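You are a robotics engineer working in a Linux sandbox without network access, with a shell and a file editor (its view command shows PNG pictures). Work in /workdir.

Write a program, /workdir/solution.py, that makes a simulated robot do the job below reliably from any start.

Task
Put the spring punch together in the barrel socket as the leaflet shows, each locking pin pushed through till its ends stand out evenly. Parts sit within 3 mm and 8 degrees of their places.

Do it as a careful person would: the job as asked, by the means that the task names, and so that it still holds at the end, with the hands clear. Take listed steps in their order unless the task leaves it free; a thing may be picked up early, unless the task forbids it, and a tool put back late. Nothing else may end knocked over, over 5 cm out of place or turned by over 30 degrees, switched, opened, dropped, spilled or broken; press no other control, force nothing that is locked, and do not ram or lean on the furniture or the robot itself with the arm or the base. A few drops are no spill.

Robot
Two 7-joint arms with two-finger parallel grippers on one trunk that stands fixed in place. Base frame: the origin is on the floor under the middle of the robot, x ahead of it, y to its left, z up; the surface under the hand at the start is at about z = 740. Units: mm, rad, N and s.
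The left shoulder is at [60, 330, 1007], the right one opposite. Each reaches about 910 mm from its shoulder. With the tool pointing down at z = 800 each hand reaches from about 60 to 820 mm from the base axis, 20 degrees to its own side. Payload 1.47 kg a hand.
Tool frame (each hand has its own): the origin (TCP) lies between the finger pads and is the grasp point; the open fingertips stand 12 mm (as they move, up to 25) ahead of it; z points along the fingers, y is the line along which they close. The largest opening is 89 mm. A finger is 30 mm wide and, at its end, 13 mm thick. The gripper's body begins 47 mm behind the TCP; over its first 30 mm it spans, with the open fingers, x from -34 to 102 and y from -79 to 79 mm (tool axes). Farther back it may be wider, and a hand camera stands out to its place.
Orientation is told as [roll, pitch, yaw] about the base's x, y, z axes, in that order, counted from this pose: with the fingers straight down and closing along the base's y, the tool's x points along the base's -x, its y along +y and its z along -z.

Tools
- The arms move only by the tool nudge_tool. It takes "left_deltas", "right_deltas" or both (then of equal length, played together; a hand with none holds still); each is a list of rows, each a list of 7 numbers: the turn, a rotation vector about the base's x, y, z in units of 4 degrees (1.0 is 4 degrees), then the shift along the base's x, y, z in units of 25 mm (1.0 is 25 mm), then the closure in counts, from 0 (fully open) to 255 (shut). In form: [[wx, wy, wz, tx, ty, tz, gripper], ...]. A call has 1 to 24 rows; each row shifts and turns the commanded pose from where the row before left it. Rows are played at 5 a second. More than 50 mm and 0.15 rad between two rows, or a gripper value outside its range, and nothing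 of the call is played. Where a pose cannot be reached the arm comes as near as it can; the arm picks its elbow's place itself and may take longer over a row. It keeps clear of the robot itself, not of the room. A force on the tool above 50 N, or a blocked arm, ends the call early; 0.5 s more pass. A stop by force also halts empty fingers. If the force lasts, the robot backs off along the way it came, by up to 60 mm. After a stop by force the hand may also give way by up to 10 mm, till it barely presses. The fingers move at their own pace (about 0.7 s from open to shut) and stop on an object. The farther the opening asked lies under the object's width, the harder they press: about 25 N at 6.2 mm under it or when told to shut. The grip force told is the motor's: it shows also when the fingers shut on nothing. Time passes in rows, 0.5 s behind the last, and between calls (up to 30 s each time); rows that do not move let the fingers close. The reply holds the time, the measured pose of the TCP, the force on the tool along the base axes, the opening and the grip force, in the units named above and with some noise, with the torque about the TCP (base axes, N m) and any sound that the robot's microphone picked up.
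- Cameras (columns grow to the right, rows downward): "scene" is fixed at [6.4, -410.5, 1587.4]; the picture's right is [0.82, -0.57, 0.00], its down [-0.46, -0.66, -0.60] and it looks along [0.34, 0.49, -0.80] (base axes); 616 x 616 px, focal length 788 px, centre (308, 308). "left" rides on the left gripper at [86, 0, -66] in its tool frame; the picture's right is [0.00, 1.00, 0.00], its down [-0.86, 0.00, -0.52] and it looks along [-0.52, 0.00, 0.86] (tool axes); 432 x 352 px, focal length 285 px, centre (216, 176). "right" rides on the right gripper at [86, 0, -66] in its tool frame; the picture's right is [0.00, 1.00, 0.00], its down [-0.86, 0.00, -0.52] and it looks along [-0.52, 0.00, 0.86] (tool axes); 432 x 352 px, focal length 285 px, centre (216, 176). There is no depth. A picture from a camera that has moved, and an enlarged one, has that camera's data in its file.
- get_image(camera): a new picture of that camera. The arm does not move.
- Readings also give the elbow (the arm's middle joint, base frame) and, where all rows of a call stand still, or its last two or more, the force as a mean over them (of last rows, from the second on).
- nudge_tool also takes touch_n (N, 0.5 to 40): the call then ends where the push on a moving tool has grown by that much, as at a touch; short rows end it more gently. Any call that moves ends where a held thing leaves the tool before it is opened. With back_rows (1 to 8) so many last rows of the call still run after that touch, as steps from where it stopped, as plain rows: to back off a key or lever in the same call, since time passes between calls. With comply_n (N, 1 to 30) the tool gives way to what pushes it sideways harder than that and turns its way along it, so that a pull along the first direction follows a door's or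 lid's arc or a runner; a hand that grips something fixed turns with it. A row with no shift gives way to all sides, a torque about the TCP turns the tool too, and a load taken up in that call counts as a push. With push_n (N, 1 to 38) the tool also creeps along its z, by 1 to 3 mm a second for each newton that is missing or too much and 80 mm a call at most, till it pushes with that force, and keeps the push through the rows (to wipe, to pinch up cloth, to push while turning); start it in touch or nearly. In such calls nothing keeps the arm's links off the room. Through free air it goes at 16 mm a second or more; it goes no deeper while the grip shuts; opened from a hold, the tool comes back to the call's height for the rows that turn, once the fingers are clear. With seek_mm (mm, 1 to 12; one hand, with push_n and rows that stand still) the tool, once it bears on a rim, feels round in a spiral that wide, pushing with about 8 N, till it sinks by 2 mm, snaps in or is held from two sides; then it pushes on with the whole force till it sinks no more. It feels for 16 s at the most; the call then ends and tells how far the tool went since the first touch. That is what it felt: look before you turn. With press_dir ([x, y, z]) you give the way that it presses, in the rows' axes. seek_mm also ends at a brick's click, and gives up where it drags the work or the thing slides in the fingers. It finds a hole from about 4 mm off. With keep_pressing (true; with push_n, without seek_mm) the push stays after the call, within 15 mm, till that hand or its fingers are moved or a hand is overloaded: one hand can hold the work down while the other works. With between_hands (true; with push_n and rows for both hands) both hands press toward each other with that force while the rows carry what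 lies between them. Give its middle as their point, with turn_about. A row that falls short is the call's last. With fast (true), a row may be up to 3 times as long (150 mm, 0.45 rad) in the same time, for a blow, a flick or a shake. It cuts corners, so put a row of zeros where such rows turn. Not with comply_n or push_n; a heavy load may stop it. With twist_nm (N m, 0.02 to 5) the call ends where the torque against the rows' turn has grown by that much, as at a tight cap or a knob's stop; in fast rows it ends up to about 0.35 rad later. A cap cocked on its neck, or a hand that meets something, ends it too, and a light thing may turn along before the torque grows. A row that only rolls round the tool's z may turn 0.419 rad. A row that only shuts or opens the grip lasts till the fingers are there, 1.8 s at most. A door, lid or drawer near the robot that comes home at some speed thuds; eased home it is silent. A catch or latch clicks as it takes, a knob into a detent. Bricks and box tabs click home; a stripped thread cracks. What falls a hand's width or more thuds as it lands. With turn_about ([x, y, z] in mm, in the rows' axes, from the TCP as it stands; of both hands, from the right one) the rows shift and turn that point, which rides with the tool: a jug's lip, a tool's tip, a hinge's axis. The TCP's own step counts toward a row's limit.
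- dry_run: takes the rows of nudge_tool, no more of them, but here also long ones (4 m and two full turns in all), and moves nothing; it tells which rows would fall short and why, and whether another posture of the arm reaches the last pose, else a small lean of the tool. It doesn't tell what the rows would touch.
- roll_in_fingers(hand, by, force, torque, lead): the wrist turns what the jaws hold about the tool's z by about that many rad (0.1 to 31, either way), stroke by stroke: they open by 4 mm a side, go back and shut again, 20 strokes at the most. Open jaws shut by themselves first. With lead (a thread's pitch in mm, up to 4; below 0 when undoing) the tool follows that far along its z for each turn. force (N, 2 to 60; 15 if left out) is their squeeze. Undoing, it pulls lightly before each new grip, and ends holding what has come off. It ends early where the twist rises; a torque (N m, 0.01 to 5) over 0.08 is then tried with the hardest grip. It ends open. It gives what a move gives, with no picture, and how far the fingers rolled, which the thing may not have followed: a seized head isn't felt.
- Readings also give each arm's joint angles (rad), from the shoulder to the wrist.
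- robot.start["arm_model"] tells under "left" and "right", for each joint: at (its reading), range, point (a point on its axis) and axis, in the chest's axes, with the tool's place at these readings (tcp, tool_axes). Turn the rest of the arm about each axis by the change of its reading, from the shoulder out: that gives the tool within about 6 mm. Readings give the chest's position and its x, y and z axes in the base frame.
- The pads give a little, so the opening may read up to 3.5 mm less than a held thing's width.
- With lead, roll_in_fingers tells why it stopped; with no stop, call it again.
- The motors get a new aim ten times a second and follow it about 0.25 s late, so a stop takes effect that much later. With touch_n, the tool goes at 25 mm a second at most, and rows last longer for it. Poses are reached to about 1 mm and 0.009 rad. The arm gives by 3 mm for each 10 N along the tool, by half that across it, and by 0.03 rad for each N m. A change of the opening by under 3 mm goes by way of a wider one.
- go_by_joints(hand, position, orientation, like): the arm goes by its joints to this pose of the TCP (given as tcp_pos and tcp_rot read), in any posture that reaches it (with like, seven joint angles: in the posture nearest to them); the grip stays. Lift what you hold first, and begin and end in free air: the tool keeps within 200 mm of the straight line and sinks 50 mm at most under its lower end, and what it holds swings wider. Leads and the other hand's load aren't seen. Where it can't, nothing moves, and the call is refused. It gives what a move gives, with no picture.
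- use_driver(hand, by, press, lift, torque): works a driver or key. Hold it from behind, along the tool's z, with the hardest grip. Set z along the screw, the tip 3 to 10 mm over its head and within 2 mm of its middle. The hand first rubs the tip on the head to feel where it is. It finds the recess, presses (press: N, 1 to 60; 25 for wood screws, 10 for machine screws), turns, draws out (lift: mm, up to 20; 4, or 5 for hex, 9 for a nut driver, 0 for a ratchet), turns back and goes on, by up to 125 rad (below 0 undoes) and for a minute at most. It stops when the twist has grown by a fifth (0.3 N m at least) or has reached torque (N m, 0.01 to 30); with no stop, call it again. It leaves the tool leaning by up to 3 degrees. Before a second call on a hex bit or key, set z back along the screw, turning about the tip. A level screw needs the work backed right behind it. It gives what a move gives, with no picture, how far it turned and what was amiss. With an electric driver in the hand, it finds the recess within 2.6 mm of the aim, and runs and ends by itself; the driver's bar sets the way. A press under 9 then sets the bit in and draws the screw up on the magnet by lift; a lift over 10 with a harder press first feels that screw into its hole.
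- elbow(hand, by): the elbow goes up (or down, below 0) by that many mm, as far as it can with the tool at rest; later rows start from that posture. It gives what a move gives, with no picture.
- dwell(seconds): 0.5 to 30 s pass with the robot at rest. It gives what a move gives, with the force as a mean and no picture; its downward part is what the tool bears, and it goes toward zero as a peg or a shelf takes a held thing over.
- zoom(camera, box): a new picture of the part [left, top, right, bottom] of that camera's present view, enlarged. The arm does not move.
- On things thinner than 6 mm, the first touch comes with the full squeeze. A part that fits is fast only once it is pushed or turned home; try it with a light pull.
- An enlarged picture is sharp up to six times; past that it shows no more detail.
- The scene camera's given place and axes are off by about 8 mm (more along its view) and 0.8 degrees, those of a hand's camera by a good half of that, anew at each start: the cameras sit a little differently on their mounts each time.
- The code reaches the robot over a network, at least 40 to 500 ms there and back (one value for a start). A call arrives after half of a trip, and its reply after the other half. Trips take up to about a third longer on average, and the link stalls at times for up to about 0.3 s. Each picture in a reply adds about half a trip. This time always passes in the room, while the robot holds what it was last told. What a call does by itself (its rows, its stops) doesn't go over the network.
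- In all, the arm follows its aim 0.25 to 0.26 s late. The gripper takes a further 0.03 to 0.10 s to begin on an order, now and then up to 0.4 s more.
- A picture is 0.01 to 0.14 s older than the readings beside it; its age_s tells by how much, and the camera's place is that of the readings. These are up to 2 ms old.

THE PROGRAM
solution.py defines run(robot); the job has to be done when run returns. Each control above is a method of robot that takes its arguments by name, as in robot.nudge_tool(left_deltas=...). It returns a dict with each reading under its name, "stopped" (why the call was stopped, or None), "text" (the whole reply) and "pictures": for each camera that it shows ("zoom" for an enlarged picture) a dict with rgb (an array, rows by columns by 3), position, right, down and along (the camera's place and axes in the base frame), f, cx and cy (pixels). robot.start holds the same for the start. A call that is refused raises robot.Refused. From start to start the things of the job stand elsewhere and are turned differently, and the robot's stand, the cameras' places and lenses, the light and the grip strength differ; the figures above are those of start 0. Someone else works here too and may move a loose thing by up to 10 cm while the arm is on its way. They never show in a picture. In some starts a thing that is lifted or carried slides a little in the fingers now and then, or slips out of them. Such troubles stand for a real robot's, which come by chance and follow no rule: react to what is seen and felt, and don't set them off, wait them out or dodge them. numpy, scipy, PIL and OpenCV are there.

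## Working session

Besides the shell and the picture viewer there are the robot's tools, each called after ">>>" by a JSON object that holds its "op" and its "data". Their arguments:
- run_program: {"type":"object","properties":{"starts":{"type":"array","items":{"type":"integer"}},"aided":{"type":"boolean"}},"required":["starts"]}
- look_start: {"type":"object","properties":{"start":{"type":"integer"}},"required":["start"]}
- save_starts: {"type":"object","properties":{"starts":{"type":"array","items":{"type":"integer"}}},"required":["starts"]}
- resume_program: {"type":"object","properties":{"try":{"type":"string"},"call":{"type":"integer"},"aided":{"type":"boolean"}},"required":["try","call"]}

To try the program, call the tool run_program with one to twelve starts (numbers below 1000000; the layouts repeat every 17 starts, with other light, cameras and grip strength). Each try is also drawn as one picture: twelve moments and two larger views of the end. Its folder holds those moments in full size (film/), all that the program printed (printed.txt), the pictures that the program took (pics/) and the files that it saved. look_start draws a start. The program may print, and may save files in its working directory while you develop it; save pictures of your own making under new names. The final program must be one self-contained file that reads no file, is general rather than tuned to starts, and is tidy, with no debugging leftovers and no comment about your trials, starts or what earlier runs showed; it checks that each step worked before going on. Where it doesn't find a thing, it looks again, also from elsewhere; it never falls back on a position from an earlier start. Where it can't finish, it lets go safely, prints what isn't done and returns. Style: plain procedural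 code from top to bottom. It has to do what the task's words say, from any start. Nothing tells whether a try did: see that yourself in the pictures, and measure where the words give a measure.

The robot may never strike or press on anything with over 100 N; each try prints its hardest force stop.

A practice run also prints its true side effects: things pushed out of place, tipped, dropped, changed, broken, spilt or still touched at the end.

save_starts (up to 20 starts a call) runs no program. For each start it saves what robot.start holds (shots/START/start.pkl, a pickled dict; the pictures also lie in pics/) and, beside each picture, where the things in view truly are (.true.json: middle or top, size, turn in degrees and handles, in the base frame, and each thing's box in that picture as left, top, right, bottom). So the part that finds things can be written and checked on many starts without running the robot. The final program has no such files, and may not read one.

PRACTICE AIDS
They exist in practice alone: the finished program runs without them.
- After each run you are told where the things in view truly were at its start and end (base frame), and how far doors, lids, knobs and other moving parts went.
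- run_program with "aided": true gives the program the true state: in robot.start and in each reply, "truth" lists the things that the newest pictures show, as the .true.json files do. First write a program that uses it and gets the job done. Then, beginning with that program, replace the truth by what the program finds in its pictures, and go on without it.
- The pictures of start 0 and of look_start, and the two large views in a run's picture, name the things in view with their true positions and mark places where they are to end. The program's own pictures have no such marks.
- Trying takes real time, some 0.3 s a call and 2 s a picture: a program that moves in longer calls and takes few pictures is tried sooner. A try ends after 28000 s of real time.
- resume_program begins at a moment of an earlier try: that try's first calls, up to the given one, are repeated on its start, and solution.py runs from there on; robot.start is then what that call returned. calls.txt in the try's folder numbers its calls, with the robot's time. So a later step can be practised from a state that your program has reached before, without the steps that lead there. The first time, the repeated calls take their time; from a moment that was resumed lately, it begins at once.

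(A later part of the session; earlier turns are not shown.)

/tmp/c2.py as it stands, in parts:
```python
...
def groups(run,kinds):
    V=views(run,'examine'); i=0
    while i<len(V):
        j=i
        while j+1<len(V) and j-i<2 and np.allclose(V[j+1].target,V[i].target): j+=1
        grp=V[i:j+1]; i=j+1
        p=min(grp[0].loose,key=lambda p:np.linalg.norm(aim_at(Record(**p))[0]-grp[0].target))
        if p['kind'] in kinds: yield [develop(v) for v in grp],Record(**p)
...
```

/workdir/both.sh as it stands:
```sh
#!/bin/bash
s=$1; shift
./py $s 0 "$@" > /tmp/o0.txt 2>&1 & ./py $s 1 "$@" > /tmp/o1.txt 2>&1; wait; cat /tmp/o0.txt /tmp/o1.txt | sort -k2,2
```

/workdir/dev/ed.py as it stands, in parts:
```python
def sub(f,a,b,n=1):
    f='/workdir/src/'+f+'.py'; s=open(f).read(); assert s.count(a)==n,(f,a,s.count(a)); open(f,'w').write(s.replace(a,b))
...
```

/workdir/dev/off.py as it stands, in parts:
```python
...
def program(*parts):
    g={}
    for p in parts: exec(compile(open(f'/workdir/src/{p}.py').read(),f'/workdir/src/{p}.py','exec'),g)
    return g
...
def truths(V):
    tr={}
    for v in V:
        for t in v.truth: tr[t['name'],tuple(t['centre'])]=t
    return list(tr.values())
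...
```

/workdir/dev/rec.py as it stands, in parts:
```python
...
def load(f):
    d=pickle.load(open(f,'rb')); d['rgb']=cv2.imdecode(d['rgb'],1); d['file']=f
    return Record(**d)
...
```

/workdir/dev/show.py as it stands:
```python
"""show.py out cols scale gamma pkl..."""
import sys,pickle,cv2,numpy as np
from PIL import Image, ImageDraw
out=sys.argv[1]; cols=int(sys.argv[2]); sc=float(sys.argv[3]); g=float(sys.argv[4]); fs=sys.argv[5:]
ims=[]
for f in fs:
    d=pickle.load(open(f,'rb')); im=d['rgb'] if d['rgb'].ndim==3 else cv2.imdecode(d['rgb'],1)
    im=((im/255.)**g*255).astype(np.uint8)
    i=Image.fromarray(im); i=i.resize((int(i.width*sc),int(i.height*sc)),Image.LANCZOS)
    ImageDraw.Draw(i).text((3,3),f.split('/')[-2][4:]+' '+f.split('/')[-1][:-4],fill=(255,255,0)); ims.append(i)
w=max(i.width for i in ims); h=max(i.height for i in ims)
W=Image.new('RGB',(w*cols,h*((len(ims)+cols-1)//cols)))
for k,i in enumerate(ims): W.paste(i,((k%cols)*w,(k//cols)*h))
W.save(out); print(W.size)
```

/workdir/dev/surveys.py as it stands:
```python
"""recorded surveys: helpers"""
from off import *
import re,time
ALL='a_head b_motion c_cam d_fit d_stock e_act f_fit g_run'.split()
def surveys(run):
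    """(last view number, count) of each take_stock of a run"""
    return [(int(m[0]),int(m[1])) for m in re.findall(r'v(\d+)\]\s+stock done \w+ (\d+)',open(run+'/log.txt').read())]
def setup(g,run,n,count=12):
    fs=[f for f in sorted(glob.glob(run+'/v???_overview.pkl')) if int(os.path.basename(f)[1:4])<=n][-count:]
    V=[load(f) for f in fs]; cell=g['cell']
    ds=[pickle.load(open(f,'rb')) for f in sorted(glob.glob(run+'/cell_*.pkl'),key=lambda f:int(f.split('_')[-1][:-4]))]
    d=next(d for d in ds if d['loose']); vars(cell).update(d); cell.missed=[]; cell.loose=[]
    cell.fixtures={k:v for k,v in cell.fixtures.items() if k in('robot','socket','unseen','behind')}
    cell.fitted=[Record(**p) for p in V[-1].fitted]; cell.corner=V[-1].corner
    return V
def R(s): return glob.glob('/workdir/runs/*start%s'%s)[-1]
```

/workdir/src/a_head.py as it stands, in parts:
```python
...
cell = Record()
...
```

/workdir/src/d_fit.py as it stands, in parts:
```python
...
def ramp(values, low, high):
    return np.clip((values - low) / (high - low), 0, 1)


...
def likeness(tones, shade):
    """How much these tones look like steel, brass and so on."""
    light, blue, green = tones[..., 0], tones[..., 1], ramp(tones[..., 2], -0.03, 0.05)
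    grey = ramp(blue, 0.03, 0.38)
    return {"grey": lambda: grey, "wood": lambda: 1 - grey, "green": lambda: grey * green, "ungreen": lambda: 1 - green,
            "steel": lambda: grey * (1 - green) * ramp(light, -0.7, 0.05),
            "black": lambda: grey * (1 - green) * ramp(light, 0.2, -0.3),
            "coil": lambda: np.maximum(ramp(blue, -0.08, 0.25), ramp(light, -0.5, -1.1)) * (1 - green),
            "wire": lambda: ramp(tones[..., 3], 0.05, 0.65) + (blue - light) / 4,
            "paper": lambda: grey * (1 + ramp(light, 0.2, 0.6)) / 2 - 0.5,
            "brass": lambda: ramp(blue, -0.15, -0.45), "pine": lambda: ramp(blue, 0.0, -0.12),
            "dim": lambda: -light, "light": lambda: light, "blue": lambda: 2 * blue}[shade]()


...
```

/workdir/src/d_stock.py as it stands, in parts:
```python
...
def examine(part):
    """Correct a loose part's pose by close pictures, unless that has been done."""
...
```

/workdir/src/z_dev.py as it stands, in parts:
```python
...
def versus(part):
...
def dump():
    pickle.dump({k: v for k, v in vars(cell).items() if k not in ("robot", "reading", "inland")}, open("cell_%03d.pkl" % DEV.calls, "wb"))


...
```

```bash
cd /workdir && cat > dev/standset.py <<'E'
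"""collect the close views of standing springs (examine and in place)"""
from surveys import *
g=program(*ALL); out=[]
for run in sorted(glob.glob('/workdir/runs/03[346]*')):
    fs=sorted(glob.glob(run+'/v???_examine.pkl')); groups=[]
    for f in fs:
        d=pickle.load(open(f,'rb')); n=int(os.path.basename(f)[1:4])
        if groups and groups[-1][-1][0]==n-1 and np.allclose(groups[-1][-1][2]['target'],d['target']) and len(groups[-1])<3: groups[-1].append((n,f,d))
        else: groups.append([(n,f,d)])
    for G in groups:
        d=G[0][2]; P=[Record(**p) for p in d['loose']]
        part=min(P,key=lambda p:np.linalg.norm(g['aim_at'](p)[0]-d['target']))
        if 'spring' not in part.kind or not g['stands'](part): continue
        tr={}
        for n,f,dd in G:
            for t in dd['truth']: tr[t['name'],tuple(t['centre'])]=t
        e,t=versus(part,list(tr.values()))
        cells=sorted(glob.glob(run+'/cell_*.pkl'),key=lambda f:int(f.split('_')[-1][:-4]))
        c=next((c for c in cells if int(c.split('_')[-1][:-4])>=d['call']),cells[-1])
        out.append(dict(files=[f for n,f,_ in G],part=part,truth=t,cell=c,true=t is not None and np.linalg.norm(e)<25))
print(len(out),sum(o['true'] for o in out))
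pickle.dump(out,open('/workdir/dev/standset.pkl','wb'))
E
cat > dev/standb.py <<'E'
"""examine() on the recorded standing springs with variants of the coil shade"""
from surveys import *
S=pickle.load(open('/workdir/dev/standset.pkl','rb'))
g=program(*ALL); cell=g['cell']; like=g['likeness']; dev=g['develop']; R_=g['ramp']
def gr(t): return 1-R_(t[...,2],-.03,.05)
VAR={'A':lambda t:np.maximum(R_(t[...,1],-.08,.25),R_(t[...,0],-.5,-1.1))*gr(t),
'B':lambda t:np.maximum(R_(t[...,1],-.08,.25)*R_(t[...,0],.5,.1),R_(t[...,0],-.5,-1.1))*gr(t),
'C':lambda t:np.maximum(R_(t[...,1],-.08,.25)*R_(t[...,0],.3,-.2),R_(t[...,0],-.5,-1.1))*gr(t),
'D':lambda t:np.maximum(R_(t[...,1],-.08,.25)*R_(t[...,0],.3,-.2),R_(t[...,0],-.3,-.9))*gr(t),
'E':lambda t:like(t,'wire'),
'F':lambda t:(like(t,'wire')+np.maximum(R_(t[...,1],-.08,.25)*R_(t[...,0],.5,.1),R_(t[...,0],-.5,-1.1))*gr(t))/2,
}
for i,s in list(enumerate(S))[int(sys.argv[1])::2]:
    V=[load(f) for f in s['files']]; vars(cell).update(pickle.load(open(s['cell'],'rb'))); cell.missed=[]
    for v in V: dev(v)
    o='%s %s %03d %s:%s'%('T' if s['true'] else 'F',s['part'].kind[:3],i,s['files'][0].split('/')[-2][-3:],s['files'][0].split('/')[-1][1:4])
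    for nm in sys.argv[2]:
        f=VAR[nm]
        g['likeness']=lambda t,sh: f(t) if sh=='coil' else like(t,sh)
        part=Record(**vars(s['part'])); part.examined=False; g['close_views']=lambda p:V
        inner=g['seen']; got=[]
        def spy(p,views,*a): r=inner(p,views,*a); got.append((p,r)); return r
        g['seen']=spy
        try: g['examine'](part)
        except g['Setback'] as e: pass
        g['seen']=inner; p,sc=got[-1]
        if s['true']:
            e=np.linalg.norm(p.middle-s['truth']['centre'])
            o+=' | %s%s%4.1f %.2f'%(nm,'!' if e>2 or sc<.12 else ' ',e,sc)
        else: o+=' | %s%s     %.2f'%(nm,'!' if sc>=.12 else ' ',sc)
    print(o,flush=True)
E
./py dev/standset.py && T=560 ./both.sh dev/standb.py ABCDEF | sort
```

```text
92 82
F out 055 270:191 | A      0.00 | B      0.00 | C      0.00 | D      0.00 | E      0.01 | F      0.03
F out 056 270:227 | A      0.00 | B      0.00 | C      0.00 | D      0.00 | E      0.00 | F      0.00
F out 057 270:257 | A      0.00 | B      0.00 | C      0.00 | D      0.00 | E      0.01 | F      0.00
F out 058 270:275 | A      0.00 | B      0.00 | C      0.00 | D      0.00 | E      0.00 | F      0.00
F out 059 270:293 | A      0.00 | B      0.00 | C      0.00 | D      0.00 | E      0.00 | F      0.00
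F out 060 270:311 | A      0.00 | B      0.00 | C      0.00 | D      0.00 | E      0.00 | F      0.00
F out 061 270:329 | A      0.00 | B      0.00 | C      0.00 | D      0.00 | E      0.01 | F      0.00
F ret 046 247:144 | A      0.00 | B      0.00 | C      0.01 | D      0.01 | E      0.01 | F      0.01
F ret 078 280:190 | A      0.00 | B      0.00 | C      0.00 | D      0.00 | E      0.00 | F      0.00
F ret 079 280:247 | A      0.00 | B      0.00 | C      0.00 | D      0.00 | E      0.00 | F      0.00
T out 001 221:148 | A  0.8 0.58 | B  0.8 0.57 | C  0.8 0.60 | D  0.7 0.60 | E  0.6 0.71 | F  0.7 0.60
T out 003 222:092 | A  1.3 0.41 | B  1.4 0.43 | C  1.4 0.46 | D  1.2 0.46 | E  0.9 0.37 | F  1.0 0.41
T out 005 223:090 | A!11.0 0.01 | B!11.0 0.01 | C!11.0 0.01 | D!11.0 0.01 | E!11.7 0.01 | F!11.2 0.02
T out 007 224:102 | A  0.4 0.48 | B  0.4 0.48 | C  0.4 0.49 | D  0.4 0.48 | E  0.5 0.63 | F  0.5 0.56
T out 009 225:119 | A  0.0 0.56 | B  0.1 0.53 | C  0.2 0.54 | D  0.3 0.54 | E  0.5 0.70 | F  0.3 0.59
T out 010 225:138 | A  0.4 0.49 | B  0.4 0.49 | C  0.4 0.50 | D  0.4 0.52 | E  0.7 0.58 | F  0.5 0.54
T out 012 226:176 | A  0.4 0.56 | B  0.4 0.56 | C  0.3 0.56 | D  0.2 0.60 | E  0.2 0.72 | F  0.2 0.59
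T out 013 226:195 | A  0.4 0.50 | B  0.4 0.50 | C  0.5 0.49 | D  0.5 0.51 | E  0.6 0.55 | F  0.5 0.53
T out 015 227:111 | A  0.6 0.57 | B  0.6 0.56 | C  0.6 0.52 | D  0.6 0.53 | E  0.6 0.51 | F  0.6 0.53
T out 019 230:132 | A  0.8 0.55 | B  0.8 0.52 | C  0.9 0.51 | D  1.0 0.52 | E  0.8 0.65 | F  0.7 0.54
T out 022 235:101 | A  0.7 0.57 | B  0.7 0.57 | C  0.7 0.58 | D  0.8 0.53 | E  0.8 0.67 | F  0.7 0.59
T out 025 236:151 | A  1.0 0.54 | B  1.0 0.54 | C  1.0 0.54 | D  1.0 0.54 | E  0.9 0.57 | F  1.0 0.55
T out 027 238:125 | A  0.6 0.58 | B  0.6 0.56 | C  0.6 0.57 | D  0.7 0.59 | E  0.8 0.73 | F  0.7 0.58
T out 028 238:144 | A  0.5 0.48 | B  0.5 0.46 | C  0.5 0.47 | D  0.6 0.46 | E  0.7 0.57 | F  0.7 0.46
T out 030 239:168 | A  0.8 0.40 | B  0.8 0.38 | C  0.9 0.38 | D  0.8 0.37 | E  0.9 0.47 | F  0.9 0.43
T out 031 239:187 | A  0.1 0.49 | B  0.1 0.49 | C  0.1 0.47 | D  0.2 0.41 | E  0.3 0.57 | F  0.1 0.49
T out 036 242:086 | A  0.9 0.52 | B  0.8 0.49 | C  0.8 0.51 | D  0.8 0.49 | E  0.8 0.87 | F  0.8 0.65
T out 038 243:158 | A  1.1 0.57 | B  1.1 0.57 | C  1.2 0.58 | D  1.2 0.58 | E  1.2 0.60 | F  1.2 0.54
T out 041 244:124 | A  0.8 0.54 | B  0.8 0.53 | C  0.8 0.51 | D  0.8 0.54 | E  0.7 0.49 | F  0.7 0.50
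T out 044 245:107 | A  0.9 0.61 | B  0.9 0.61 | C  0.9 0.62 | D  1.0 0.63 | E  0.9 0.70 | F  0.9 0.65
T out 050 250:109 | A  0.3 0.52 | B  0.3 0.52 | C  0.3 0.52 | D  0.5 0.49 | E  0.8 0.67 | F  0.6 0.54
T out 052 253:229 | A  0.2 0.54 | B  0.2 0.54 | C  0.3 0.53 | D  0.5 0.55 | E  0.6 0.57 | F  0.5 0.52
T out 054 270:143 | A! 0.7 0.12 | B  0.5 0.28 | C  0.6 0.35 | D  0.5 0.34 | E  0.5 0.48 | F  0.5 0.38
T out 063 271:128 | A  0.8 0.55 | B  0.8 0.53 | C  1.0 0.53 | D  1.1 0.53 | E  0.9 0.76 | F  0.9 0.59
T out 064 271:147 | A  0.4 0.50 | B  0.4 0.47 | C  0.4 0.45 | D  0.3 0.49 | E  0.2 0.70 | F  0.3 0.55
T out 066 272:108 | A  0.8 0.54 | B  0.7 0.54 | C  0.6 0.56 | D  0.6 0.57 | E  0.9 0.79 | F  0.8 0.59
T out 069 273:139 | A  0.8 0.39 | B  0.8 0.40 | C  0.8 0.39 | D  0.8 0.35 | E  0.7 0.48 | F  0.8 0.46
T out 073 275:101 | A  0.9 0.49 | B  0.9 0.49 | C  1.2 0.51 | D  1.3 0.49 | E  1.3 0.69 | F  1.1 0.55
T out 076 279:084 | A  0.8 0.58 | B  0.8 0.58 | C  0.9 0.59 | D  0.8 0.56 | E  0.7 0.75 | F  0.8 0.58
T out 083 281:181 | A  1.2 0.56 | B  1.2 0.55 | C  1.2 0.55 | D  1.3 0.54 | E  1.3 0.63 | F  1.3 0.55
T out 084 281:200 | A  0.9 0.34 | B  0.9 0.34 | C  0.8 0.35 | D  0.7 0.33 | E  0.6 0.39 | F  0.7 0.39
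T out 086 282:124 | A  0.4 0.51 | B  0.4 0.51 | C  0.4 0.52 | D  0.2 0.54 | E  0.2 0.73 | F  0.3 0.55
T out 088 283:122 | A  0.3 0.54 | B  0.3 0.54 | C  0.4 0.55 | D  0.4 0.53 | E  0.4 0.67 | F  0.3 0.56
T out 089 283:141 | A  0.9 0.49 | B  0.9 0.49 | C  0.9 0.51 | D  0.7 0.56 | E  0.4 0.64 | F  0.5 0.55
T ret 000 221:041 | A  0.2 0.63 | B  0.2 0.63 | C  0.1 0.63 | D  0.0 0.59 | E  0.1 0.98 | F  0.0 0.78
T ret 002 222:044 | A  0.7 0.73 | B  0.7 0.72 | C  0.7 0.74 | D  0.7 0.68 | E  0.7 1.01 | F  0.7 0.88
T ret 004 223:049 | A  0.9 0.59 | B  0.9 0.59 | C  0.9 0.59 | D  0.9 0.48 | E  0.6 0.95 | F  0.7 0.76
T ret 006 224:039 | A  0.5 0.64 | B  0.5 0.64 | C  0.5 0.64 | D  0.5 0.57 | E  0.6 0.85 | F  0.5 0.74
T ret 008 225:059 | A  0.2 0.59 | B  0.2 0.59 | C  0.1 0.58 | D  0.1 0.55 | E  0.1 0.84 | F  0.1 0.70
T ret 011 226:070 | A  0.3 0.54 | B  0.3 0.54 | C  0.3 0.55 | D  0.2 0.56 | E  0.4 0.92 | F  0.3 0.74
T ret 014 227:049 | A  0.3 0.55 | B  0.2 0.55 | C  0.2 0.55 | D  0.3 0.54 | E  0.7 0.85 | F  0.4 0.66
T ret 016 228:065 | A  1.2 0.62 | B  1.2 0.61 | C  1.1 0.62 | D  1.1 0.52 | E  1.2 0.86 | F  1.3 0.72
T ret 017 228:082 | A  0.3 0.52 | B  0.3 0.52 | C  0.3 0.59 | D  0.4 0.64 | E  0.9 1.01 | F  0.7 0.77
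T ret 018 230:070 | A  0.3 0.61 | B  0.3 0.61 | C  0.4 0.61 | D  0.4 0.58 | E  0.3 0.85 | F  0.3 0.70
T ret 020 233:042 | A  1.0 0.61 | B  1.0 0.62 | C  1.0 0.63 | D  1.1 0.64 | E  1.2 0.92 | F  1.1 0.80
T ret 021 235:056 | A  1.1 0.56 | B  1.1 0.56 | C  1.1 0.54 | D  1.1 0.50 | E  1.0 0.76 | F  1.0 0.66
T ret 023 236:057 | A  0.7 0.57 | B  0.7 0.57 | C  0.7 0.57 | D  0.7 0.53 | E  0.8 0.92 | F  0.8 0.73
T ret 024 236:074 | A!17.3 0.00 | B!17.7 0.00 | C!17.8 0.00 | D!17.9 0.00 | E! 9.3 0.03 | F! 9.6 0.03
T ret 026 238:041 | A  0.2 0.62 | B  0.2 0.62 | C  0.2 0.63 | D  0.2 0.61 | E  0.2 1.01 | F  0.2 0.77
T ret 029 239:076 | A  0.5 0.63 | B  0.5 0.63 | C  0.5 0.63 | D  0.6 0.59 | E  0.8 0.96 | F  0.7 0.81
T ret 032 240:089 | A  0.3 0.48 | B  0.3 0.48 | C  0.2 0.49 | D  0.1 0.46 | E  0.1 0.78 | F  0.2 0.67
T ret 033 240:224 | A!20.3 0.00 | B!20.3 0.00 | C!20.3 0.00 | D!19.7 0.00 | E!20.4 0.00 | F!20.3 0.00
T ret 034 241:140 | A  0.5 0.61 | B  0.5 0.61 | C  0.6 0.61 | D  0.6 0.54 | E  0.5 0.80 | F  0.5 0.70
T ret 035 242:060 | A  0.5 0.64 | B  0.5 0.63 | C  0.5 0.61 | D  0.5 0.57 | E  0.7 0.94 | F  0.6 0.76
T ret 037 243:069 | A  0.8 0.56 | B  0.8 0.56 | C  0.8 0.57 | D  0.9 0.54 | E  0.7 0.90 | F  0.7 0.74
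T ret 039 244:083 | A  0.9 0.57 | B  0.9 0.55 | C  1.0 0.58 | D  1.0 0.57 | E  1.1 0.93 | F  1.1 0.72
T ret 040 244:100 | A  0.5 0.50 | B  0.4 0.49 | C  0.5 0.51 | D  0.6 0.51 | E  0.9 0.85 | F  0.8 0.68
T ret 042 245:043 | A  0.7 0.64 | B  0.7 0.64 | C  0.7 0.64 | D  0.7 0.53 | E  0.6 0.84 | F  0.7 0.76
T ret 043 245:060 | A  0.4 0.64 | B  0.4 0.64 | C  0.4 0.64 | D  0.5 0.59 | E  0.4 0.90 | F  0.4 0.76
T ret 045 247:061 | A  0.4 0.61 | B  0.4 0.62 | C  0.3 0.61 | D  0.3 0.55 | E  0.5 0.81 | F  0.4 0.70
T ret 047 247:192 | A!13.6 0.00 | B!13.2 0.00 | C!16.4 0.01 | D!13.6 0.00 | E!13.1 0.03 | F!13.1 0.02
T ret 048 249:079 | A  1.1 0.59 | B  1.1 0.59 | C  1.1 0.61 | D  1.0 0.58 | E  0.9 1.00 | F  1.0 0.77
T ret 049 250:043 | A  0.3 0.55 | B  0.3 0.55 | C  0.3 0.56 | D  0.4 0.55 | E  0.2 0.97 | F  0.3 0.75
T ret 051 253:065 | A  0.8 0.57 | B  0.8 0.57 | C  0.9 0.57 | D  1.1 0.56 | E  1.1 0.95 | F  1.1 0.75
T ret 053 270:045 | A  0.3 0.57 | B  0.3 0.57 | C  0.3 0.58 | D  0.3 0.57 | E  0.3 0.91 | F  0.3 0.77
T ret 062 271:041 | A  0.6 0.59 | B  0.6 0.59 | C  0.6 0.62 | D  0.6 0.58 | E  0.5 0.86 | F  0.5 0.77
T ret 065 272:040 | A  0.3 0.60 | B  0.3 0.59 | C  0.3 0.59 | D  0.4 0.57 | E  0.8 0.93 | F  0.6 0.75
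T ret 067 273:073 | A  0.5 0.67 | B  0.5 0.67 | C  0.5 0.68 | D  0.6 0.64 | E  0.8 0.96 | F  0.7 0.82
T ret 068 273:090 | A  0.8 0.62 | B  0.8 0.62 | C  0.9 0.63 | D  0.8 0.58 | E  0.7 0.90 | F  0.7 0.75
T ret 070 275:039 | A  0.1 0.61 | B  0.1 0.61 | C  0.1 0.61 | D  0.0 0.53 | E  0.1 0.87 | F  0.1 0.72
T ret 071 275:056 | A  0.9 0.27 | B  0.9 0.28 | C  0.8 0.28 | D  0.8 0.27 | E  1.1 0.67 | F  1.0 0.49
T ret 072 275:060 | A  0.7 0.51 | B  0.7 0.51 | C  0.6 0.55 | D  0.6 0.56 | E  0.5 0.87 | F  0.5 0.67
T ret 074 277:070 | A  0.8 0.52 | B  0.8 0.52 | C  0.8 0.54 | D  0.7 0.52 | E  0.7 0.91 | F  0.7 0.72
T ret 075 279:043 | A  0.5 0.61 | B  0.5 0.61 | C  0.5 0.60 | D  0.5 0.51 | E  0.5 0.86 | F  0.5 0.74
T ret 077 280:060 | A  0.5 0.61 | B  0.5 0.60 | C  0.5 0.63 | D  0.5 0.63 | E  0.6 1.00 | F  0.6 0.78
T ret 080 281:041 | A  0.6 0.61 | B  0.6 0.61 | C  0.6 0.60 | D  0.5 0.55 | E  0.5 0.79 | F  0.5 0.71
T ret 081 281:090 | A  0.8 0.44 | B  0.8 0.44 | C  0.8 0.50 | D  0.9 0.47 | E  1.0 0.67 | F  0.9 0.57
T ret 082 281:094 | A  1.0 0.47 | B  1.0 0.48 | C  1.0 0.52 | D  1.0 0.53 | E  0.9 0.87 | F  0.9 0.67
T ret 085 282:039 | A  0.1 0.60 | B  0.1 0.60 | C  0.0 0.61 | D  0.1 0.58 | E  0.2 0.93 | F  0.1 0.77
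T ret 087 283:039 | A  1.8 0.58 | B  1.8 0.58 | C  1.9 0.60 | D  1.9 0.57 | E  1.9 0.99 | F  1.9 0.74
T ret 090 285:040 | A  0.7 0.54 | B  0.8 0.54 | C  0.8 0.55 | D  0.7 0.55 | E  0.5 0.85 | F  0.6 0.69
T ret 091 285:057 | A  0.8 0.54 | B  0.8 0.54 | C  0.8 0.55 | D  0.7 0.52 | E  0.7 0.83 | F  0.7 0.69
```

```bash
cd /workdir && cat > dev/stockb.py <<'E'
"""take_stock on recorded surveys; springs found with variants of the coil shade"""
from surveys import *
g=program(*ALL); cell=g['cell']; like=g['likeness']; R_=g['ramp']; fp=g['find_part']
def gr(t): return 1-R_(t[...,2],-.03,.05)
A=lambda t:np.maximum(R_(t[...,1],-.08,.25),R_(t[...,0],-.5,-1.1))*gr(t)
C=lambda t:np.maximum(R_(t[...,1],-.08,.25)*R_(t[...,0],.3,-.2),R_(t[...,0],-.5,-1.1))*gr(t)
VAR={'A':A,'C':C,'E':lambda t:like(t,'wire')}
jobs=[]
for spec in sys.argv[3:]:
    r,_,n=spec.partition(':')
    for run in sorted(glob.glob('/workdir/runs/'+r)):
        jobs.append((run,int(n) if n else surveys(run)[1][0]))
for run,n in jobs[int(sys.argv[1])::2]:
    V=setup(g,run,n); cell.mount=pickle.load(open(sorted(glob.glob(run+'/cell_*.pkl'),key=lambda f:int(f.split('_')[-1][:-4]))[-1],'rb'))['mount']; cell.attempt=0; tr=truths(V); o='%s:%d'%(run[-3:],n)
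    def spy(views,kind):
        global o
        if 'spring' not in kind: return fp(views,kind)
        o+='  '+kind[:3]
        for nm in sys.argv[2]:
            g['likeness']=lambda t,sh: VAR[nm](t) if sh=='coil' else like(t,sh)
            t0=time.time(); p=fp(views,kind)
            if p is None: o+=' %s! none     '%nm; continue
            e=np.linalg.norm(versus(p,tr)[0]); sc=np.sort([g['seen'](p,[v]) for v in views])[-4:].mean()
            o+=' %s%s%5.1f %.2f%s'%(nm,'!' if not e<6 else ' ',e,sc,'s' if g['stands'](p) else 'l')
        g['likeness']=like
        return p
    g['find_part']=spy
    g['take_stock'](V); print(o,flush=True)
E
T=570 ./both.sh dev/stockb.py ACE 036_start270:123 036_start270:160 '036*' | sort
```

```text
270:123  out A   1.0 0.08s C   0.6 0.08s E!106.9 0.15s
270:160  out A   1.1 0.09s C!  6.9 0.08s E!105.5 0.15s
270:29  out A   1.7 0.23s C   2.3 0.24s E   1.9 0.31s  ret A   0.7 0.48s C   0.7 0.49s E   0.8 0.80s
271:29  out A   1.9 0.28s C   1.9 0.28s E   1.6 0.52s  ret A   1.4 0.37s C   1.3 0.38s E   0.6 0.89s
272:28  out A   1.4 0.32s C   1.3 0.33s E   1.0 0.72s  ret A   1.5 0.52s C   1.5 0.51s E   1.7 0.90s
273:28  out A   1.1 0.41s C   1.0 0.41s E   0.9 0.55s  ret A   0.5 0.40s C   0.1 0.41s E   0.9 0.84s
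275:27  out A   0.9 0.31s C   1.0 0.33s E   0.9 0.54s  ret A   0.8 0.49s C   0.8 0.49s E   0.3 0.71s
277:29  out A   0.8 0.43s C   0.7 0.41s E   1.2 0.48s  ret A   1.1 0.37s C   1.1 0.38s E   0.7 0.66s
279:27  out A   0.7 0.34s C   0.9 0.36s E   0.6 0.66s  ret A   0.8 0.48s C   0.7 0.49s E   0.6 0.69s
280:27  out A   0.7 0.36s C   0.6 0.38s E   0.4 0.72s  ret A   1.3 0.56s C   1.3 0.58s E   1.3 0.96s
281:29  out A   2.7 0.35s C   2.7 0.36s E   2.5 0.61s  ret A   0.9 0.55s C   0.9 0.56s E   0.9 0.80s
282:26  out A   2.1 0.31s C   1.8 0.34s E   1.7 0.52s  ret A   0.9 0.45s C   0.9 0.45s E   1.5 0.84s
283:27  out A   0.2 0.30s C   0.7 0.30s E   1.2 0.56s  ret A   2.5 0.32s C   2.5 0.32s E   1.8 0.73s
285:28  out A   0.6 0.30s C   0.9 0.31s E   0.7 0.37s  ret A   0.7 0.44s C   0.8 0.44s E   0.5 0.42s
```

```bash
cd /workdir && cp -r src /tmp/src_036 && ./py - <<'E'
from ed import *
sub('c_cam','''"coil": lambda: np.maximum(ramp(blue, -0.08, 0.25), ramp(light, -0.5, -1.1)) * (1 - green),''',
'''"coil": lambda: (1 - green) * np.maximum(ramp(blue, -0.08, 0.25) * ramp(light, 0.3, -0.2),
                                                     ramp(light, -0.5, -1.1)),''')
E
cat dev/fake.py | head -70; cat dev/ed.py; cat py both.sh
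```

```text
"""kinematic stand-in of the robot for planner tests: ./py dev/fake.py layouts   (perception is stubbed by the truth)"""
import sys,pickle,json,glob,os,numpy as np,time,cv2
sys.path.insert(0,'/workdir/dev'); from lay import things
np.set_printoptions(precision=1,suppress=True,linewidth=200)
PARTS='a_head b_motion c_cam d_fit d_stock e_act f_fit g_run'.split()
NAMES = {"drilled barrel": "barrel", "return spring": "return spring", "pointed plunger": "plunger","locking pin": "pin", "outer spring": "outer spring", "brass collar": "collar"}
def simulate(n,edit=None,verbose=False,prefit=0):
    os.chdir('/workdir'); G={}
    for p in PARTS: exec(compile(open(f'/workdir/src/{p}.py').read(),f'/workdir/src/{p}.py','exec'),G)
    g=type('g',(),{k:staticmethod(v) if callable(v) else v for k,v in G.items() if k[0]!='_'}); cell=G['cell']; Z=g.Z
    d=pickle.load(open(f'shots/{n}/start.pkl','rb')); d['arm_model']=eval(open('runs/002_start1/printed.txt').read().split('\n')[1])
    T=[t for t in things(n) if abs(t['centre'][1])<480]; W=[]
    for t in T:
        if t['name'] in NAMES:
            kind=NAMES[t['name']]; yaw,tilt=np.radians([t['yaw'],t['tilt']])
            axis=g.heading(yaw) if kind=='pin' else g.heading(yaw-np.pi/2)*np.sin(tilt)+Z*np.cos(tilt)
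            if kind=='collar' and t['tilt']>8: axis=g.heading(np.radians(-68))*np.sin(tilt)+Z*np.cos(tilt)
            p=g.grounded.__call__ if 0 else g.new_part(kind,np.array(t['centre'],float),axis,g.heading(yaw) if kind in g.DRILLED and tilt<.5 else None)
            if not any(q.kind==kind and np.linalg.norm(q.middle-p.middle)<3 for q in W): W.append(p)
    c=np.array([t for t in T if t['name']=='pin rest'][0]['centre'],float); socket=np.array([c[0]-9.7,c[1]+150.4,740])
    if edit: edit(g,W,socket)
    count=dict(calls=0,pics=0,nolook=0)
    class R:
        class Refused(Exception): pass
        start=d
        def __init__(s): s.r={k:v for k,v in d.items() if k!='pictures'}; s.r['text']=''; s.cmd={}; s.hold={}
        def pic(s,key):
            count['pics']+=1; return {'pictures':{key:dict(rgb=np.zeros((2,2,3),np.uint8),f=285,cx=216,cy=176)}}
        def get_image(s,camera): return s.pic(camera)
        def zoom(s,camera,box): assert 0<=box[0]<box[2]<=432 and 0<=box[1]<box[3]<=352,box; return s.pic('zoom')
        def dwell(s,seconds): s.r['time_s']+=seconds+.3; count['calls']+=1; return dict(s.r)
        def go_by_joints(s,hand,position,orientation,like):
            s.r[hand+'_joint angles']=like; s.cmd.pop(hand,None); s.r['time_s']+=3; count['calls']+=1; return dict(s.r)
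        def nudge_tool(s,**kw):
            count['calls']+=1
            h='left' if 'left_deltas' in kw else 'right'; q=np.array(s.r[h+'_joint angles'])
            if h not in s.cmd: s.cmd[h]=G['arm_chain'](h,q)[2:]
            p,A=s.cmd[h]; stop=None
            for row in kw[h+'_deltas']:
                assert np.linalg.norm(row[:3])*np.radians(4)<=.15 and np.linalg.norm(row[3:6])<=2,row
                if 'touch_n' in kw and h in s.hold and row[5]<0:
                    low=g.part_points(g.moved(s.hold[h][1],A,p))[:,2].min()
                    if low+row[5]*25<740: row=list(row); row[5]=(740-low)/25; stop='as much as was asked'
                p=p+np.array(row[3:6])*25; A=G['turn'](np.array(row[:3])*np.radians(4))@A
                q2=G['solve_arm'](h,p,A,q)
                if not G['within_limits'](h,q2,0): print('  FAKE: short',h,p,q2)
                if q2 is not None: q=q2
                s.r['time_s']+=.2
                if stop: break
            s.r['time_s']+=.9
            s.cmd[h]=(p,A); s.r[h+'_joint angles']=q.tolist(); w=max(0,88.9-.35*row[6])
            if row[6]<255:
                if h in s.hold:
                    t=s.hold.pop(h)[0]; u=g.grounded(t,8); t.middle,t.axis=u.middle,u.axis
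                    if g.is_tall(t) and t.bore is None: t.bore=g.heading(1.)
            elif h not in s.hold and s.r[h+'_grip_width']>1:
                for t in sorted(W,key=lambda t:-g.SIZE[t.kind][0]):
                    k=g.in_tool(t,p,A)
                    if min(g.distance_to(so,np.array([[x,0,z] for x in(-15,-12,0,12) for z in (15,22,24)])).min() for so in g.part_solids(k))<1:
                        s.hold[h]=(t,k); break
            if h in s.hold:
                t,k=s.hold[h]; w=2*g.SIZE[k.kind][0]; u=g.moved(k,A,p); t.middle,t.axis,t.bore=u.middle,u.axis,u.bore
            s.r[h+'_grip_width']=w; s.r['stopped']=stop
            return dict(s.r)
    def nearest(part): return min((q for q in W if q.kind==part.kind),key=lambda q:np.linalg.norm(q.middle-part.middle))
    def take_stock(views):
        cell.inland=np.maximum(0,np.arange(g.PLAN_SIZE[0])+cell.corner[0]-(socket[0]-105))[:,None]*np.ones(g.PLAN_SIZE[1])
        for t in T:
            c=np.array([*t['centre'][:2],740.]); a=g.heading(np.radians(t['yaw']))
            if t['name']=='pin rest': a=np.cross(Z,a); cell.fixtures['rest']=[g.block_on(c,a,g.REST),g.block_on(c,a,(72,18,24))]
def sub(f,a,b,n=1):
    f='/workdir/src/'+f+'.py'; s=open(f).read(); assert s.count(a)==n,(f,a,s.count(a)); open(f,'w').write(s.replace(a,b))
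def cut(f,start,end,b):
    f='/workdir/src/'+f+'.py'; s=open(f).read(); assert s.count(start)==1,(f,start); i=s.index(start); j=s.index(end,i+1) if end else len(s); open(f,'w').write(s[:i]+b+s[j:])
#!/bin/bash
OMP_NUM_THREADS=1 OPENBLAS_NUM_THREADS=1 PYTHONPATH=$PYTHONPATH:/workdir/dev timeout ${T:-560} python3 "$@"
#!/bin/bash
s=$1; shift
./py $s 0 "$@" > /tmp/o0.txt 2>&1 & ./py $s 1 "$@" > /tmp/o1.txt 2>&1; wait; cat /tmp/o0.txt /tmp/o1.txt | sort -k2,2Traceback (most recent call last):
  File "<stdin>", line 2, in <module>
  File "/workdir/dev/ed.py", line 2, in sub
    f='/workdir/src/'+f+'.py'; s=open(f).read(); assert s.count(a)==n,(f,a,s.count(a)); open(f,'w').write(s.replace(a,b))
                                                        ^^^^^^^^^^^^^
AssertionError: ('/workdir/src/c_cam.py', '"coil": lambda: np.maximum(ramp(blue, -0.08, 0.25), ramp(light, -0.5, -1.1)) * (1 - green),', 0)
```

```bash
cd /workdir && for r in runs/03[346]*; do grep -h -E "SETBACK (the .* slipped|dropped)" $r/log.txt | sed -E 's/.*SETBACK //; s/ \|.*//' ; done | sort | uniq -c | sort -rn; echo; grep -h "Setback" runs/035*/printed.txt | sort | uniq -c; echo; for r in runs/03[346]*; do grep -H -E "shoved|no way" $r/log.txt | cut -c1-150 | head -3; done
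```

```text
     33 dropped on purpose: return spring
     20 dropped on purpose: outer spring
     14 dropped on purpose: plunger
     14 dropped on purpose: pin
     14 dropped on purpose: barrel
     11 dropped on purpose: collar
      6 the pin slipped out of the fingers
      3 the return spring slipped out of the fingers
      2 the plunger slipped out of the fingers
      2 the collar slipped out of the fingers
      2 the barrel slipped out of the fingers

      4 Setback: the barrel slipped out of the fingers
      1 Setback: the barrel's cross hole is not to be seen
      1 Setback: the collar slipped out of the fingers
      1 Setback: the fingers came down on something at the pin
      1 Setback: the outer spring is not where it seemed to be
      2 Setback: the pin is no longer where it was
      1 Setback: the pin is not where it seemed to be
      6 Setback: the pin slipped out of the fingers
      1 Setback: the plunger slipped out of the fingers

runs/033_start221/log.txt:[293 t453 v61] SETBACK no way to take the return spring | pick_up < take < fit_upright < do_step
runs/033_start221/log.txt:[424 t682 v94] SETBACK no way to take the return spring | pick_up < take < fit_upright < do_step
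runs/033_start224/log.txt:[693 t1383 v123]    shoved outer spring at [ 496.1 -138.5  751.5] err [ 5.1  8.5 -0.5] tilt 90/90 yaw err -175.9
runs/033_start224/log.txt:[725 t1461 v126]    shoved outer spring at [470.8 -27.5 751.9] err [ 1.8 -5.5 -0.1] tilt 90/90 yaw err 179.6
runs/033_start224/log.txt:[759 t1544 v129]    shoved outer spring at [ 493.9 -138.5  750.6] err [ 2.9  7.5 -1.4] tilt 90/90 yaw err -179.2
runs/033_start236/log.txt:[825 t1356 v172]    shoved outer spring at [ 501.1 -186.6  752.8] err [-4.9  7.4  0.8] tilt 90/90 yaw err 174.7
runs/033_start236/log.txt:[854 t1420 v175]    shoved outer spring at [ 508.3 -224.5  752.2] err [0.3 7.5 0.2] tilt 90/90 yaw err -178.6
runs/033_start236/log.txt:[882 t1477 v178]    shoved outer spring at [ 511.6 -260.3  753.1] err [1.6 5.7 1.1] tilt 90/90 yaw err 179.6
runs/034_start240/log.txt:[756 t1302 v160] SETBACK no way to take the return spring | approach < pick_up < take < fit_upright < do_step
runs/034_start243/log.txt:[589 t1120 v119] SETBACK no way to take the plunger | approach < pick_up < take < fit_upright < do_step
runs/034_start247/log.txt:[358 t637 v81] SETBACK no way to take the return spring | approach < pick_up < take < fit_upright < do_step
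runs/034_start247/log.txt:[495 t885 v114] SETBACK no way to take the return spring | shove < move_aside < take < fit_upright < do_step
runs/034_start247/log.txt:[670 t1257 v162] SETBACK no way to take the return spring | shove < move_aside < take < fit_upright < do_step
runs/034_start249/log.txt:Refused: it found no way there; nothing moved
runs/034_start249/log.txt: it found no way there; nothing moved | _answer < call < call < hop < travel < approach < pick_up < take < fit_upright < do_
runs/034_start249/log.txt:[501 t1053 v115] SETBACK no way to take the return spring | shove < move_aside < take < fit_upright < do_step
runs/034_start253/log.txt:[411 t708 v86] SETBACK no way to take the return spring | shove < move_aside < take < fit_upright < do_step
runs/034_start253/log.txt:[470 t861 v102] SETBACK no way to take the return spring | shove < move_aside < take < fit_upright < do_step
runs/034_start253/log.txt:[531 t1014 v118] SETBACK no way to take the return spring | shove < move_aside < take < fit_upright < do_step
runs/036_start270/log.txt:[297 t474 v65] SETBACK no way to take the return spring | approach < pick_up < take < fit_upright < do_step
runs/036_start270/log.txt:[371 t627 v81]    shoved return spring at [326.8  70.4 760.6] err [ 28.8 -36.6  15.6] tilt 90/90 yaw err 154.0
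runs/036_start277/log.txt:[440 t748 v90] SETBACK no way to take the return spring | approach < pick_up < move_aside < take < fit_upright < do_step
runs/036_start277/log.txt:[582 t1022 v123] SETBACK no way to take the return spring | shove < move_aside < take < fit_upright < do_step
runs/036_start277/log.txt:[661 t1234 v139]    shoved return spring at [372.   -4.9 745.5] err [-12.    5.1   0.5] tilt 90/90 yaw err 178.9
runs/036_start282/log.txt:[1046 t1762 v199] SETBACK no way to take the pin | shove < move_aside < take < fit_pin < do_step
runs/036_start282/log.txt:[1109 t1897 v216] SETBACK no way to take the pin | shove < move_aside < take < fit_pin < do_step
runs/036_start282/log.txt:[1175 t2039 v233] SETBACK no way to take the pin | shove < move_aside < take < fit_pin < do_step
runs/036_start285/log.txt:[355 t612 v76] SETBACK no way to take the return spring | shove < move_aside < take < fit_upright < do_step
runs/036_start285/log.txt:[413 t757 v92] SETBACK no way to take the return spring | shove < move_aside < take < fit_upright < do_step
runs/036_start285/log.txt:[471 t902 v108] SETBACK no way to take the return spring | shove < move_aside < take < fit_upright < do_step
```

```bash
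cd /workdir && ./py - <<'E'
from ed import *
sub('d_fit','''"coil": lambda: np.maximum(ramp(blue, -0.08, 0.25), ramp(light, -0.5, -1.1)) * (1 - green),''',
'''"coil": lambda: (1 - green) * np.maximum(ramp(blue, -0.08, 0.25) * ramp(light, 0.3, -0.2),
                                                     ramp(light, -0.5, -1.1)),''')
E
for s in 034_start247:114 034_start249:115 034_start253:86 036_start277:123 036_start285:76 034_start240:160; do r=${s%:*}; n=${s#*:}; ls runs/$r/v*_examine.pkl | awk -F'/v' -v n=$n '{k=substr($2,1,3)+0; if(k<=n) print}' | tail -2; done > /tmp/l.txt; ./py dev/show.py pics/t.png 4 1.0 0.9 $(cat /tmp/l.txt); grep -E "SETBACK|examine return|shoved|last look .* return" runs/036_start277/log.txt | cut -c1-170 | head -40
```

```text
(1728, 1056)
[207 t355 v43] SETBACK dropped on purpose: barrel | play < travel < go_before < fit_upright < do_step
[350 t578 v72]    examine return spring at [429.5  76.4 768. ] err [ 0.5 -0.6  0. ] tilt 0/0 0.52
[359 t590 v73]    last look left return spring at [429.4  76.3 768. ] err [ 0.4 -0.7  0. ] tilt 0/0 0.59
[370 t609 v73] SETBACK dropped on purpose: return spring | play < travel < go_before < fit_upright < do_step
[431 t732 v89]    examine return spring at [390.  -30.4 745. ] err [0.  0.6 0. ] tilt 90/90 yaw err 179.4 0.78
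[431 t732 v89]    examine return spring at [390.  -30.4 745. ] err [0.  0.6 0. ] tilt 90/90 yaw err 179.4 0.78
[440 t748 v90]    last look right return spring at [389.4 -29.9 745. ] err [-0.6  1.1  0. ] tilt 90/90 yaw err 178.1 0.65
[440 t748 v90] SETBACK no way to take the return spring | approach < pick_up < move_aside < take < fit_upright < do_step
[500 t871 v106]    examine return spring at [389.8 -30.3 745. ] err [-0.2  0.7  0. ] tilt 90/90 yaw err 178.7 0.6
[500 t871 v106]    examine return spring at [389.8 -30.3 745. ] err [-0.2  0.7  0. ] tilt 90/90 yaw err 178.7 0.6
[509 t888 v107]    last look right return spring at [390.2 -30.6 745. ] err [0.2 0.4 0. ] tilt 90/90 yaw err -179.4 0.91
[518 t902 v107] SETBACK the fingers missed the return spring | pick_up < move_aside < take < fit_upright < do_step
[582 t1022 v123]    examine return spring at [395.3 -18.9 745. ] err [0.3 0.1 0. ] tilt 90/90 yaw err -179.2 0.51
[582 t1022 v123] SETBACK no way to take the return spring | shove < move_aside < take < fit_upright < do_step
[641 t1171 v139]    examine return spring at [395. -19. 745.] err [-0.  0.  0.] tilt 90/90 yaw err -179.1 0.49
[661 t1234 v139]    shoved return spring at [372.   -4.9 745.5] err [-12.    5.1   0.5] tilt 90/90 yaw err 178.9
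[673 t1262 v142]    examine return spring at [384.2  -9.4 745. ] err [0.2 0.6 0. ] tilt 90/90 yaw err -179.3 0.58
[673 t1262 v142] SETBACK no way to take the return spring | shove < move_aside < take < fit_upright < do_step
[732 t1404 v158]    examine return spring at [384.4  -9.5 745. ] err [0.4 0.5 0. ] tilt 90/90 yaw err -179.3 0.57
[732 t1404 v158] SETBACK no way to take the return spring | shove < move_aside < take < fit_upright < do_step
[793 t1550 v174]    examine return spring at [384.7  -9.4 745. ] err [0.7 0.6 0. ] tilt 90/90 yaw err -179.7 0.68
[793 t1550 v174] SETBACK no way to take the return spring | shove < move_aside < take < fit_upright < do_step
[852 t1696 v190]    examine return spring at [385. -10. 745.] err [ 1. -0.  0.] tilt 90/90 yaw err -179.2 0.57
[852 t1696 v190] SETBACK no way to take the return spring | shove < move_aside < take < fit_upright < do_step
[912 t1850 v206]    examine return spring at [384.4  -9.6 745. ] err [0.4 0.4 0. ] tilt 90/90 yaw err 179.5 0.56
[912 t1850 v206] SETBACK no way to take the return spring | shove < move_aside < take < fit_upright < do_step
[972 t2002 v222]    examine return spring at [384.9  -9.1 745. ] err [0.9 0.9 0. ] tilt 90/90 yaw err -179.2 0.61
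[972 t2002 v222] SETBACK no way to take the return spring | shove < move_aside < take < fit_upright < do_step
```

View /workdir/pics/t.png

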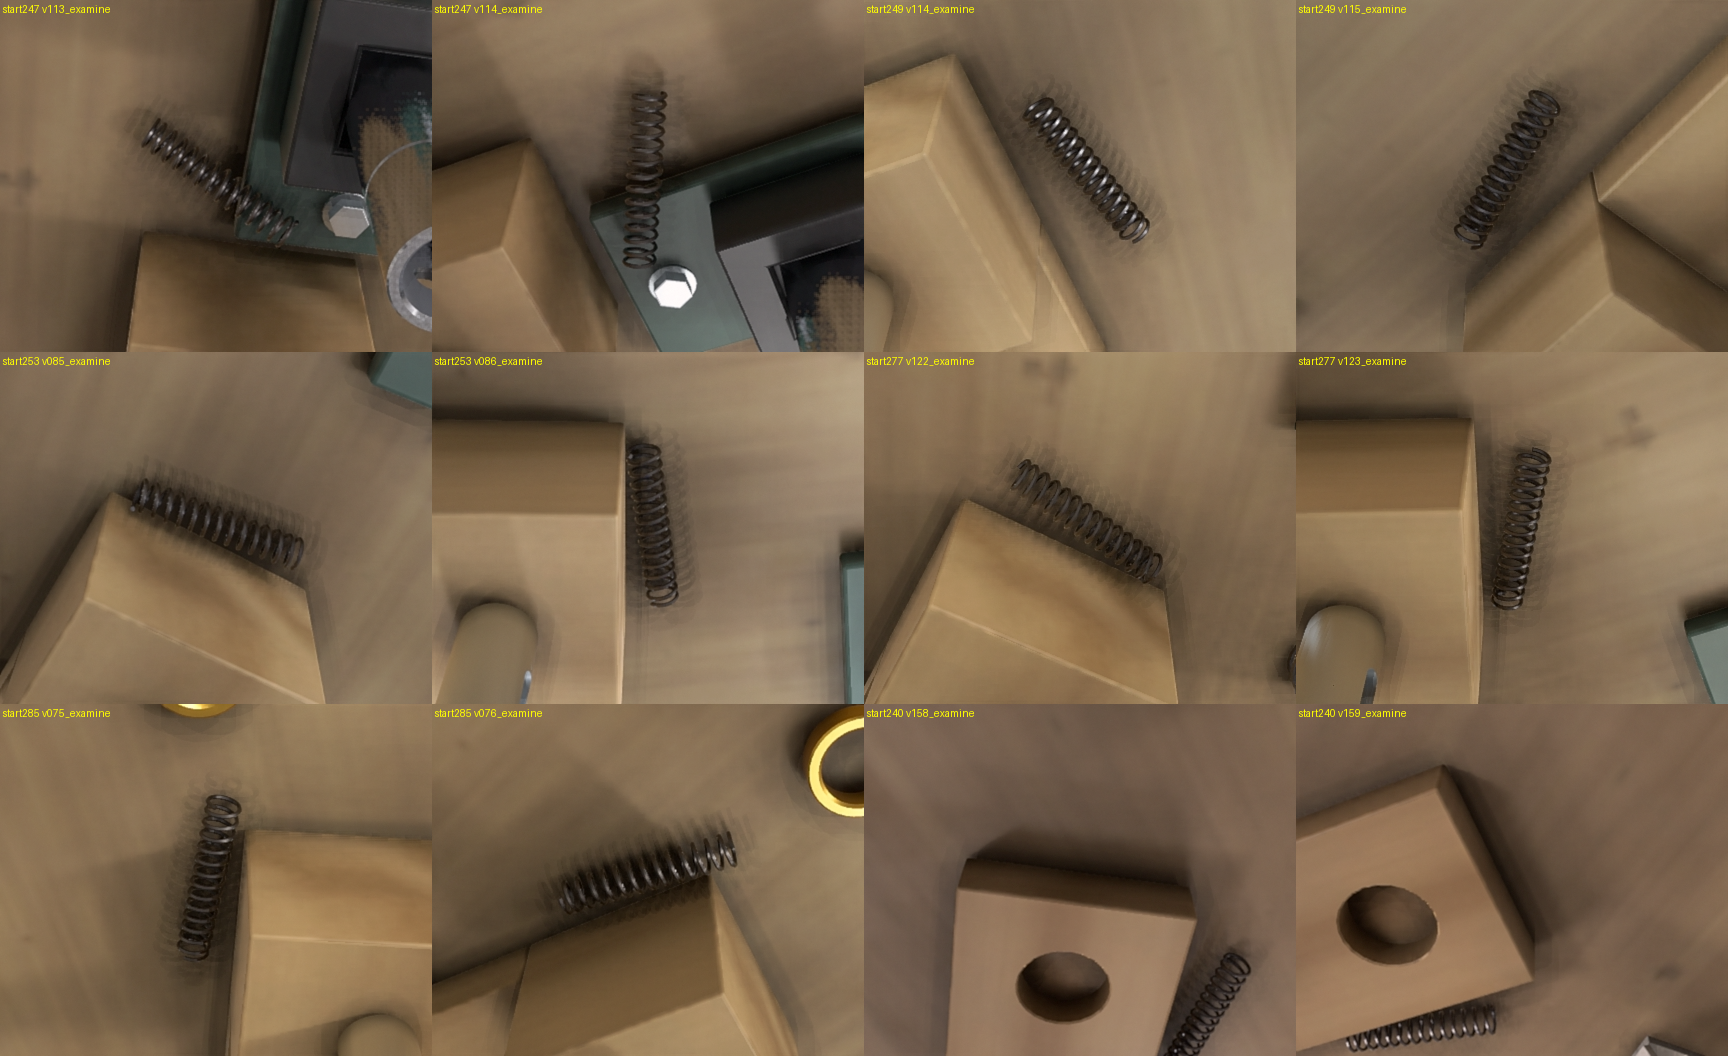

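```bash
cd /workdir && cat src/x_exp.py src/t_kin.py mk.sh; ls pics | head -80; ls runs/001* runs/002* | head -40
```

```text
def run(robot):
    np.set_printoptions(precision=2, suppress=True, linewidth=200)
    begin(robot)
    clear_hands()
    hop(hand="right", place=np.array([450., -200, 1150]), yaw=2.0)
    for place, yaw in (([450., -120, 1150], 2.0), ([450., -120, 1150], 2.6), ([520., -60, 1200], 1.6)):
        slide("right", np.array(place), tool_axes(yaw, -1.0))
        robot.get_image(camera="right")
    print(cell.reading["text"])
import pickle,time
np.set_printoptions(precision=2,suppress=True,linewidth=200)
d=pickle.load(open('/workdir/shots/1/start.pkl','rb'))
d['arm_model']=eval(open('/workdir/runs/002_start1/printed.txt').read().split('\n')[1])
begin(Record(start=d))
for h in HANDS:
    s=SIDE[h]
    for p,a in [((440,149*s,1045),(0,)),((317,-10,800),(0,)),((317,-10,800),(s*1.57,)),((317,-10,800),(s*3.14,)),((317,-10,800),(s*4.71,)),((300,-45*s,835),(s*1.57,0,-s*1.0)),((300,-45*s,835),(s*1.57,0,s*1.0)),((300,-45*s,835),(-s*1.57,0,s*1.0)),((300,-45*s,835),(-s*1.57,0,-s*1.0)),((220,-134,770),(s*2,)),((683,-79,770),(s*2,))]:
        t=time.time(); R=tool_axes(*a); q=posture_for(h,np.array(p,float),R)
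        print(h,p,a,R[:,2],q,None if q is None else arm_chain(h,q)[0][[3,4]].round().tolist(),round(time.time()-t,3))
for s in (5,7,12):
    d=pickle.load(open(f'/workdir/shots/{s}/start.pkl','rb')); c=d['pictures']['scene']
    u={5:(405,590),7:(450,572),12:(381,585)}[s]
    r=c['along']+c['right']*(u[0]-308)/c['f']+c['down']*(u[1]-308)/c['f']; print(c['position']+r*(740-c['position'][2])/r[2])
#!/bin/bash
out=$1; shift; : > $out.tmp
for p in "$@"; do cat /workdir/src/$p.py >> $out.tmp; done; mv $out.tmp $out
a.png
b.png
fan.png
leaf.png
lying.png
t.png
w1.png
where.png
where2.png
runs/002_start1:
calls.txt
film.png
printed.txt
solution.py
z0.png
z1.png
z2.png
z3.png
z4.png
z5.pngls: cannot access 'runs/001*': No such file or directory
```

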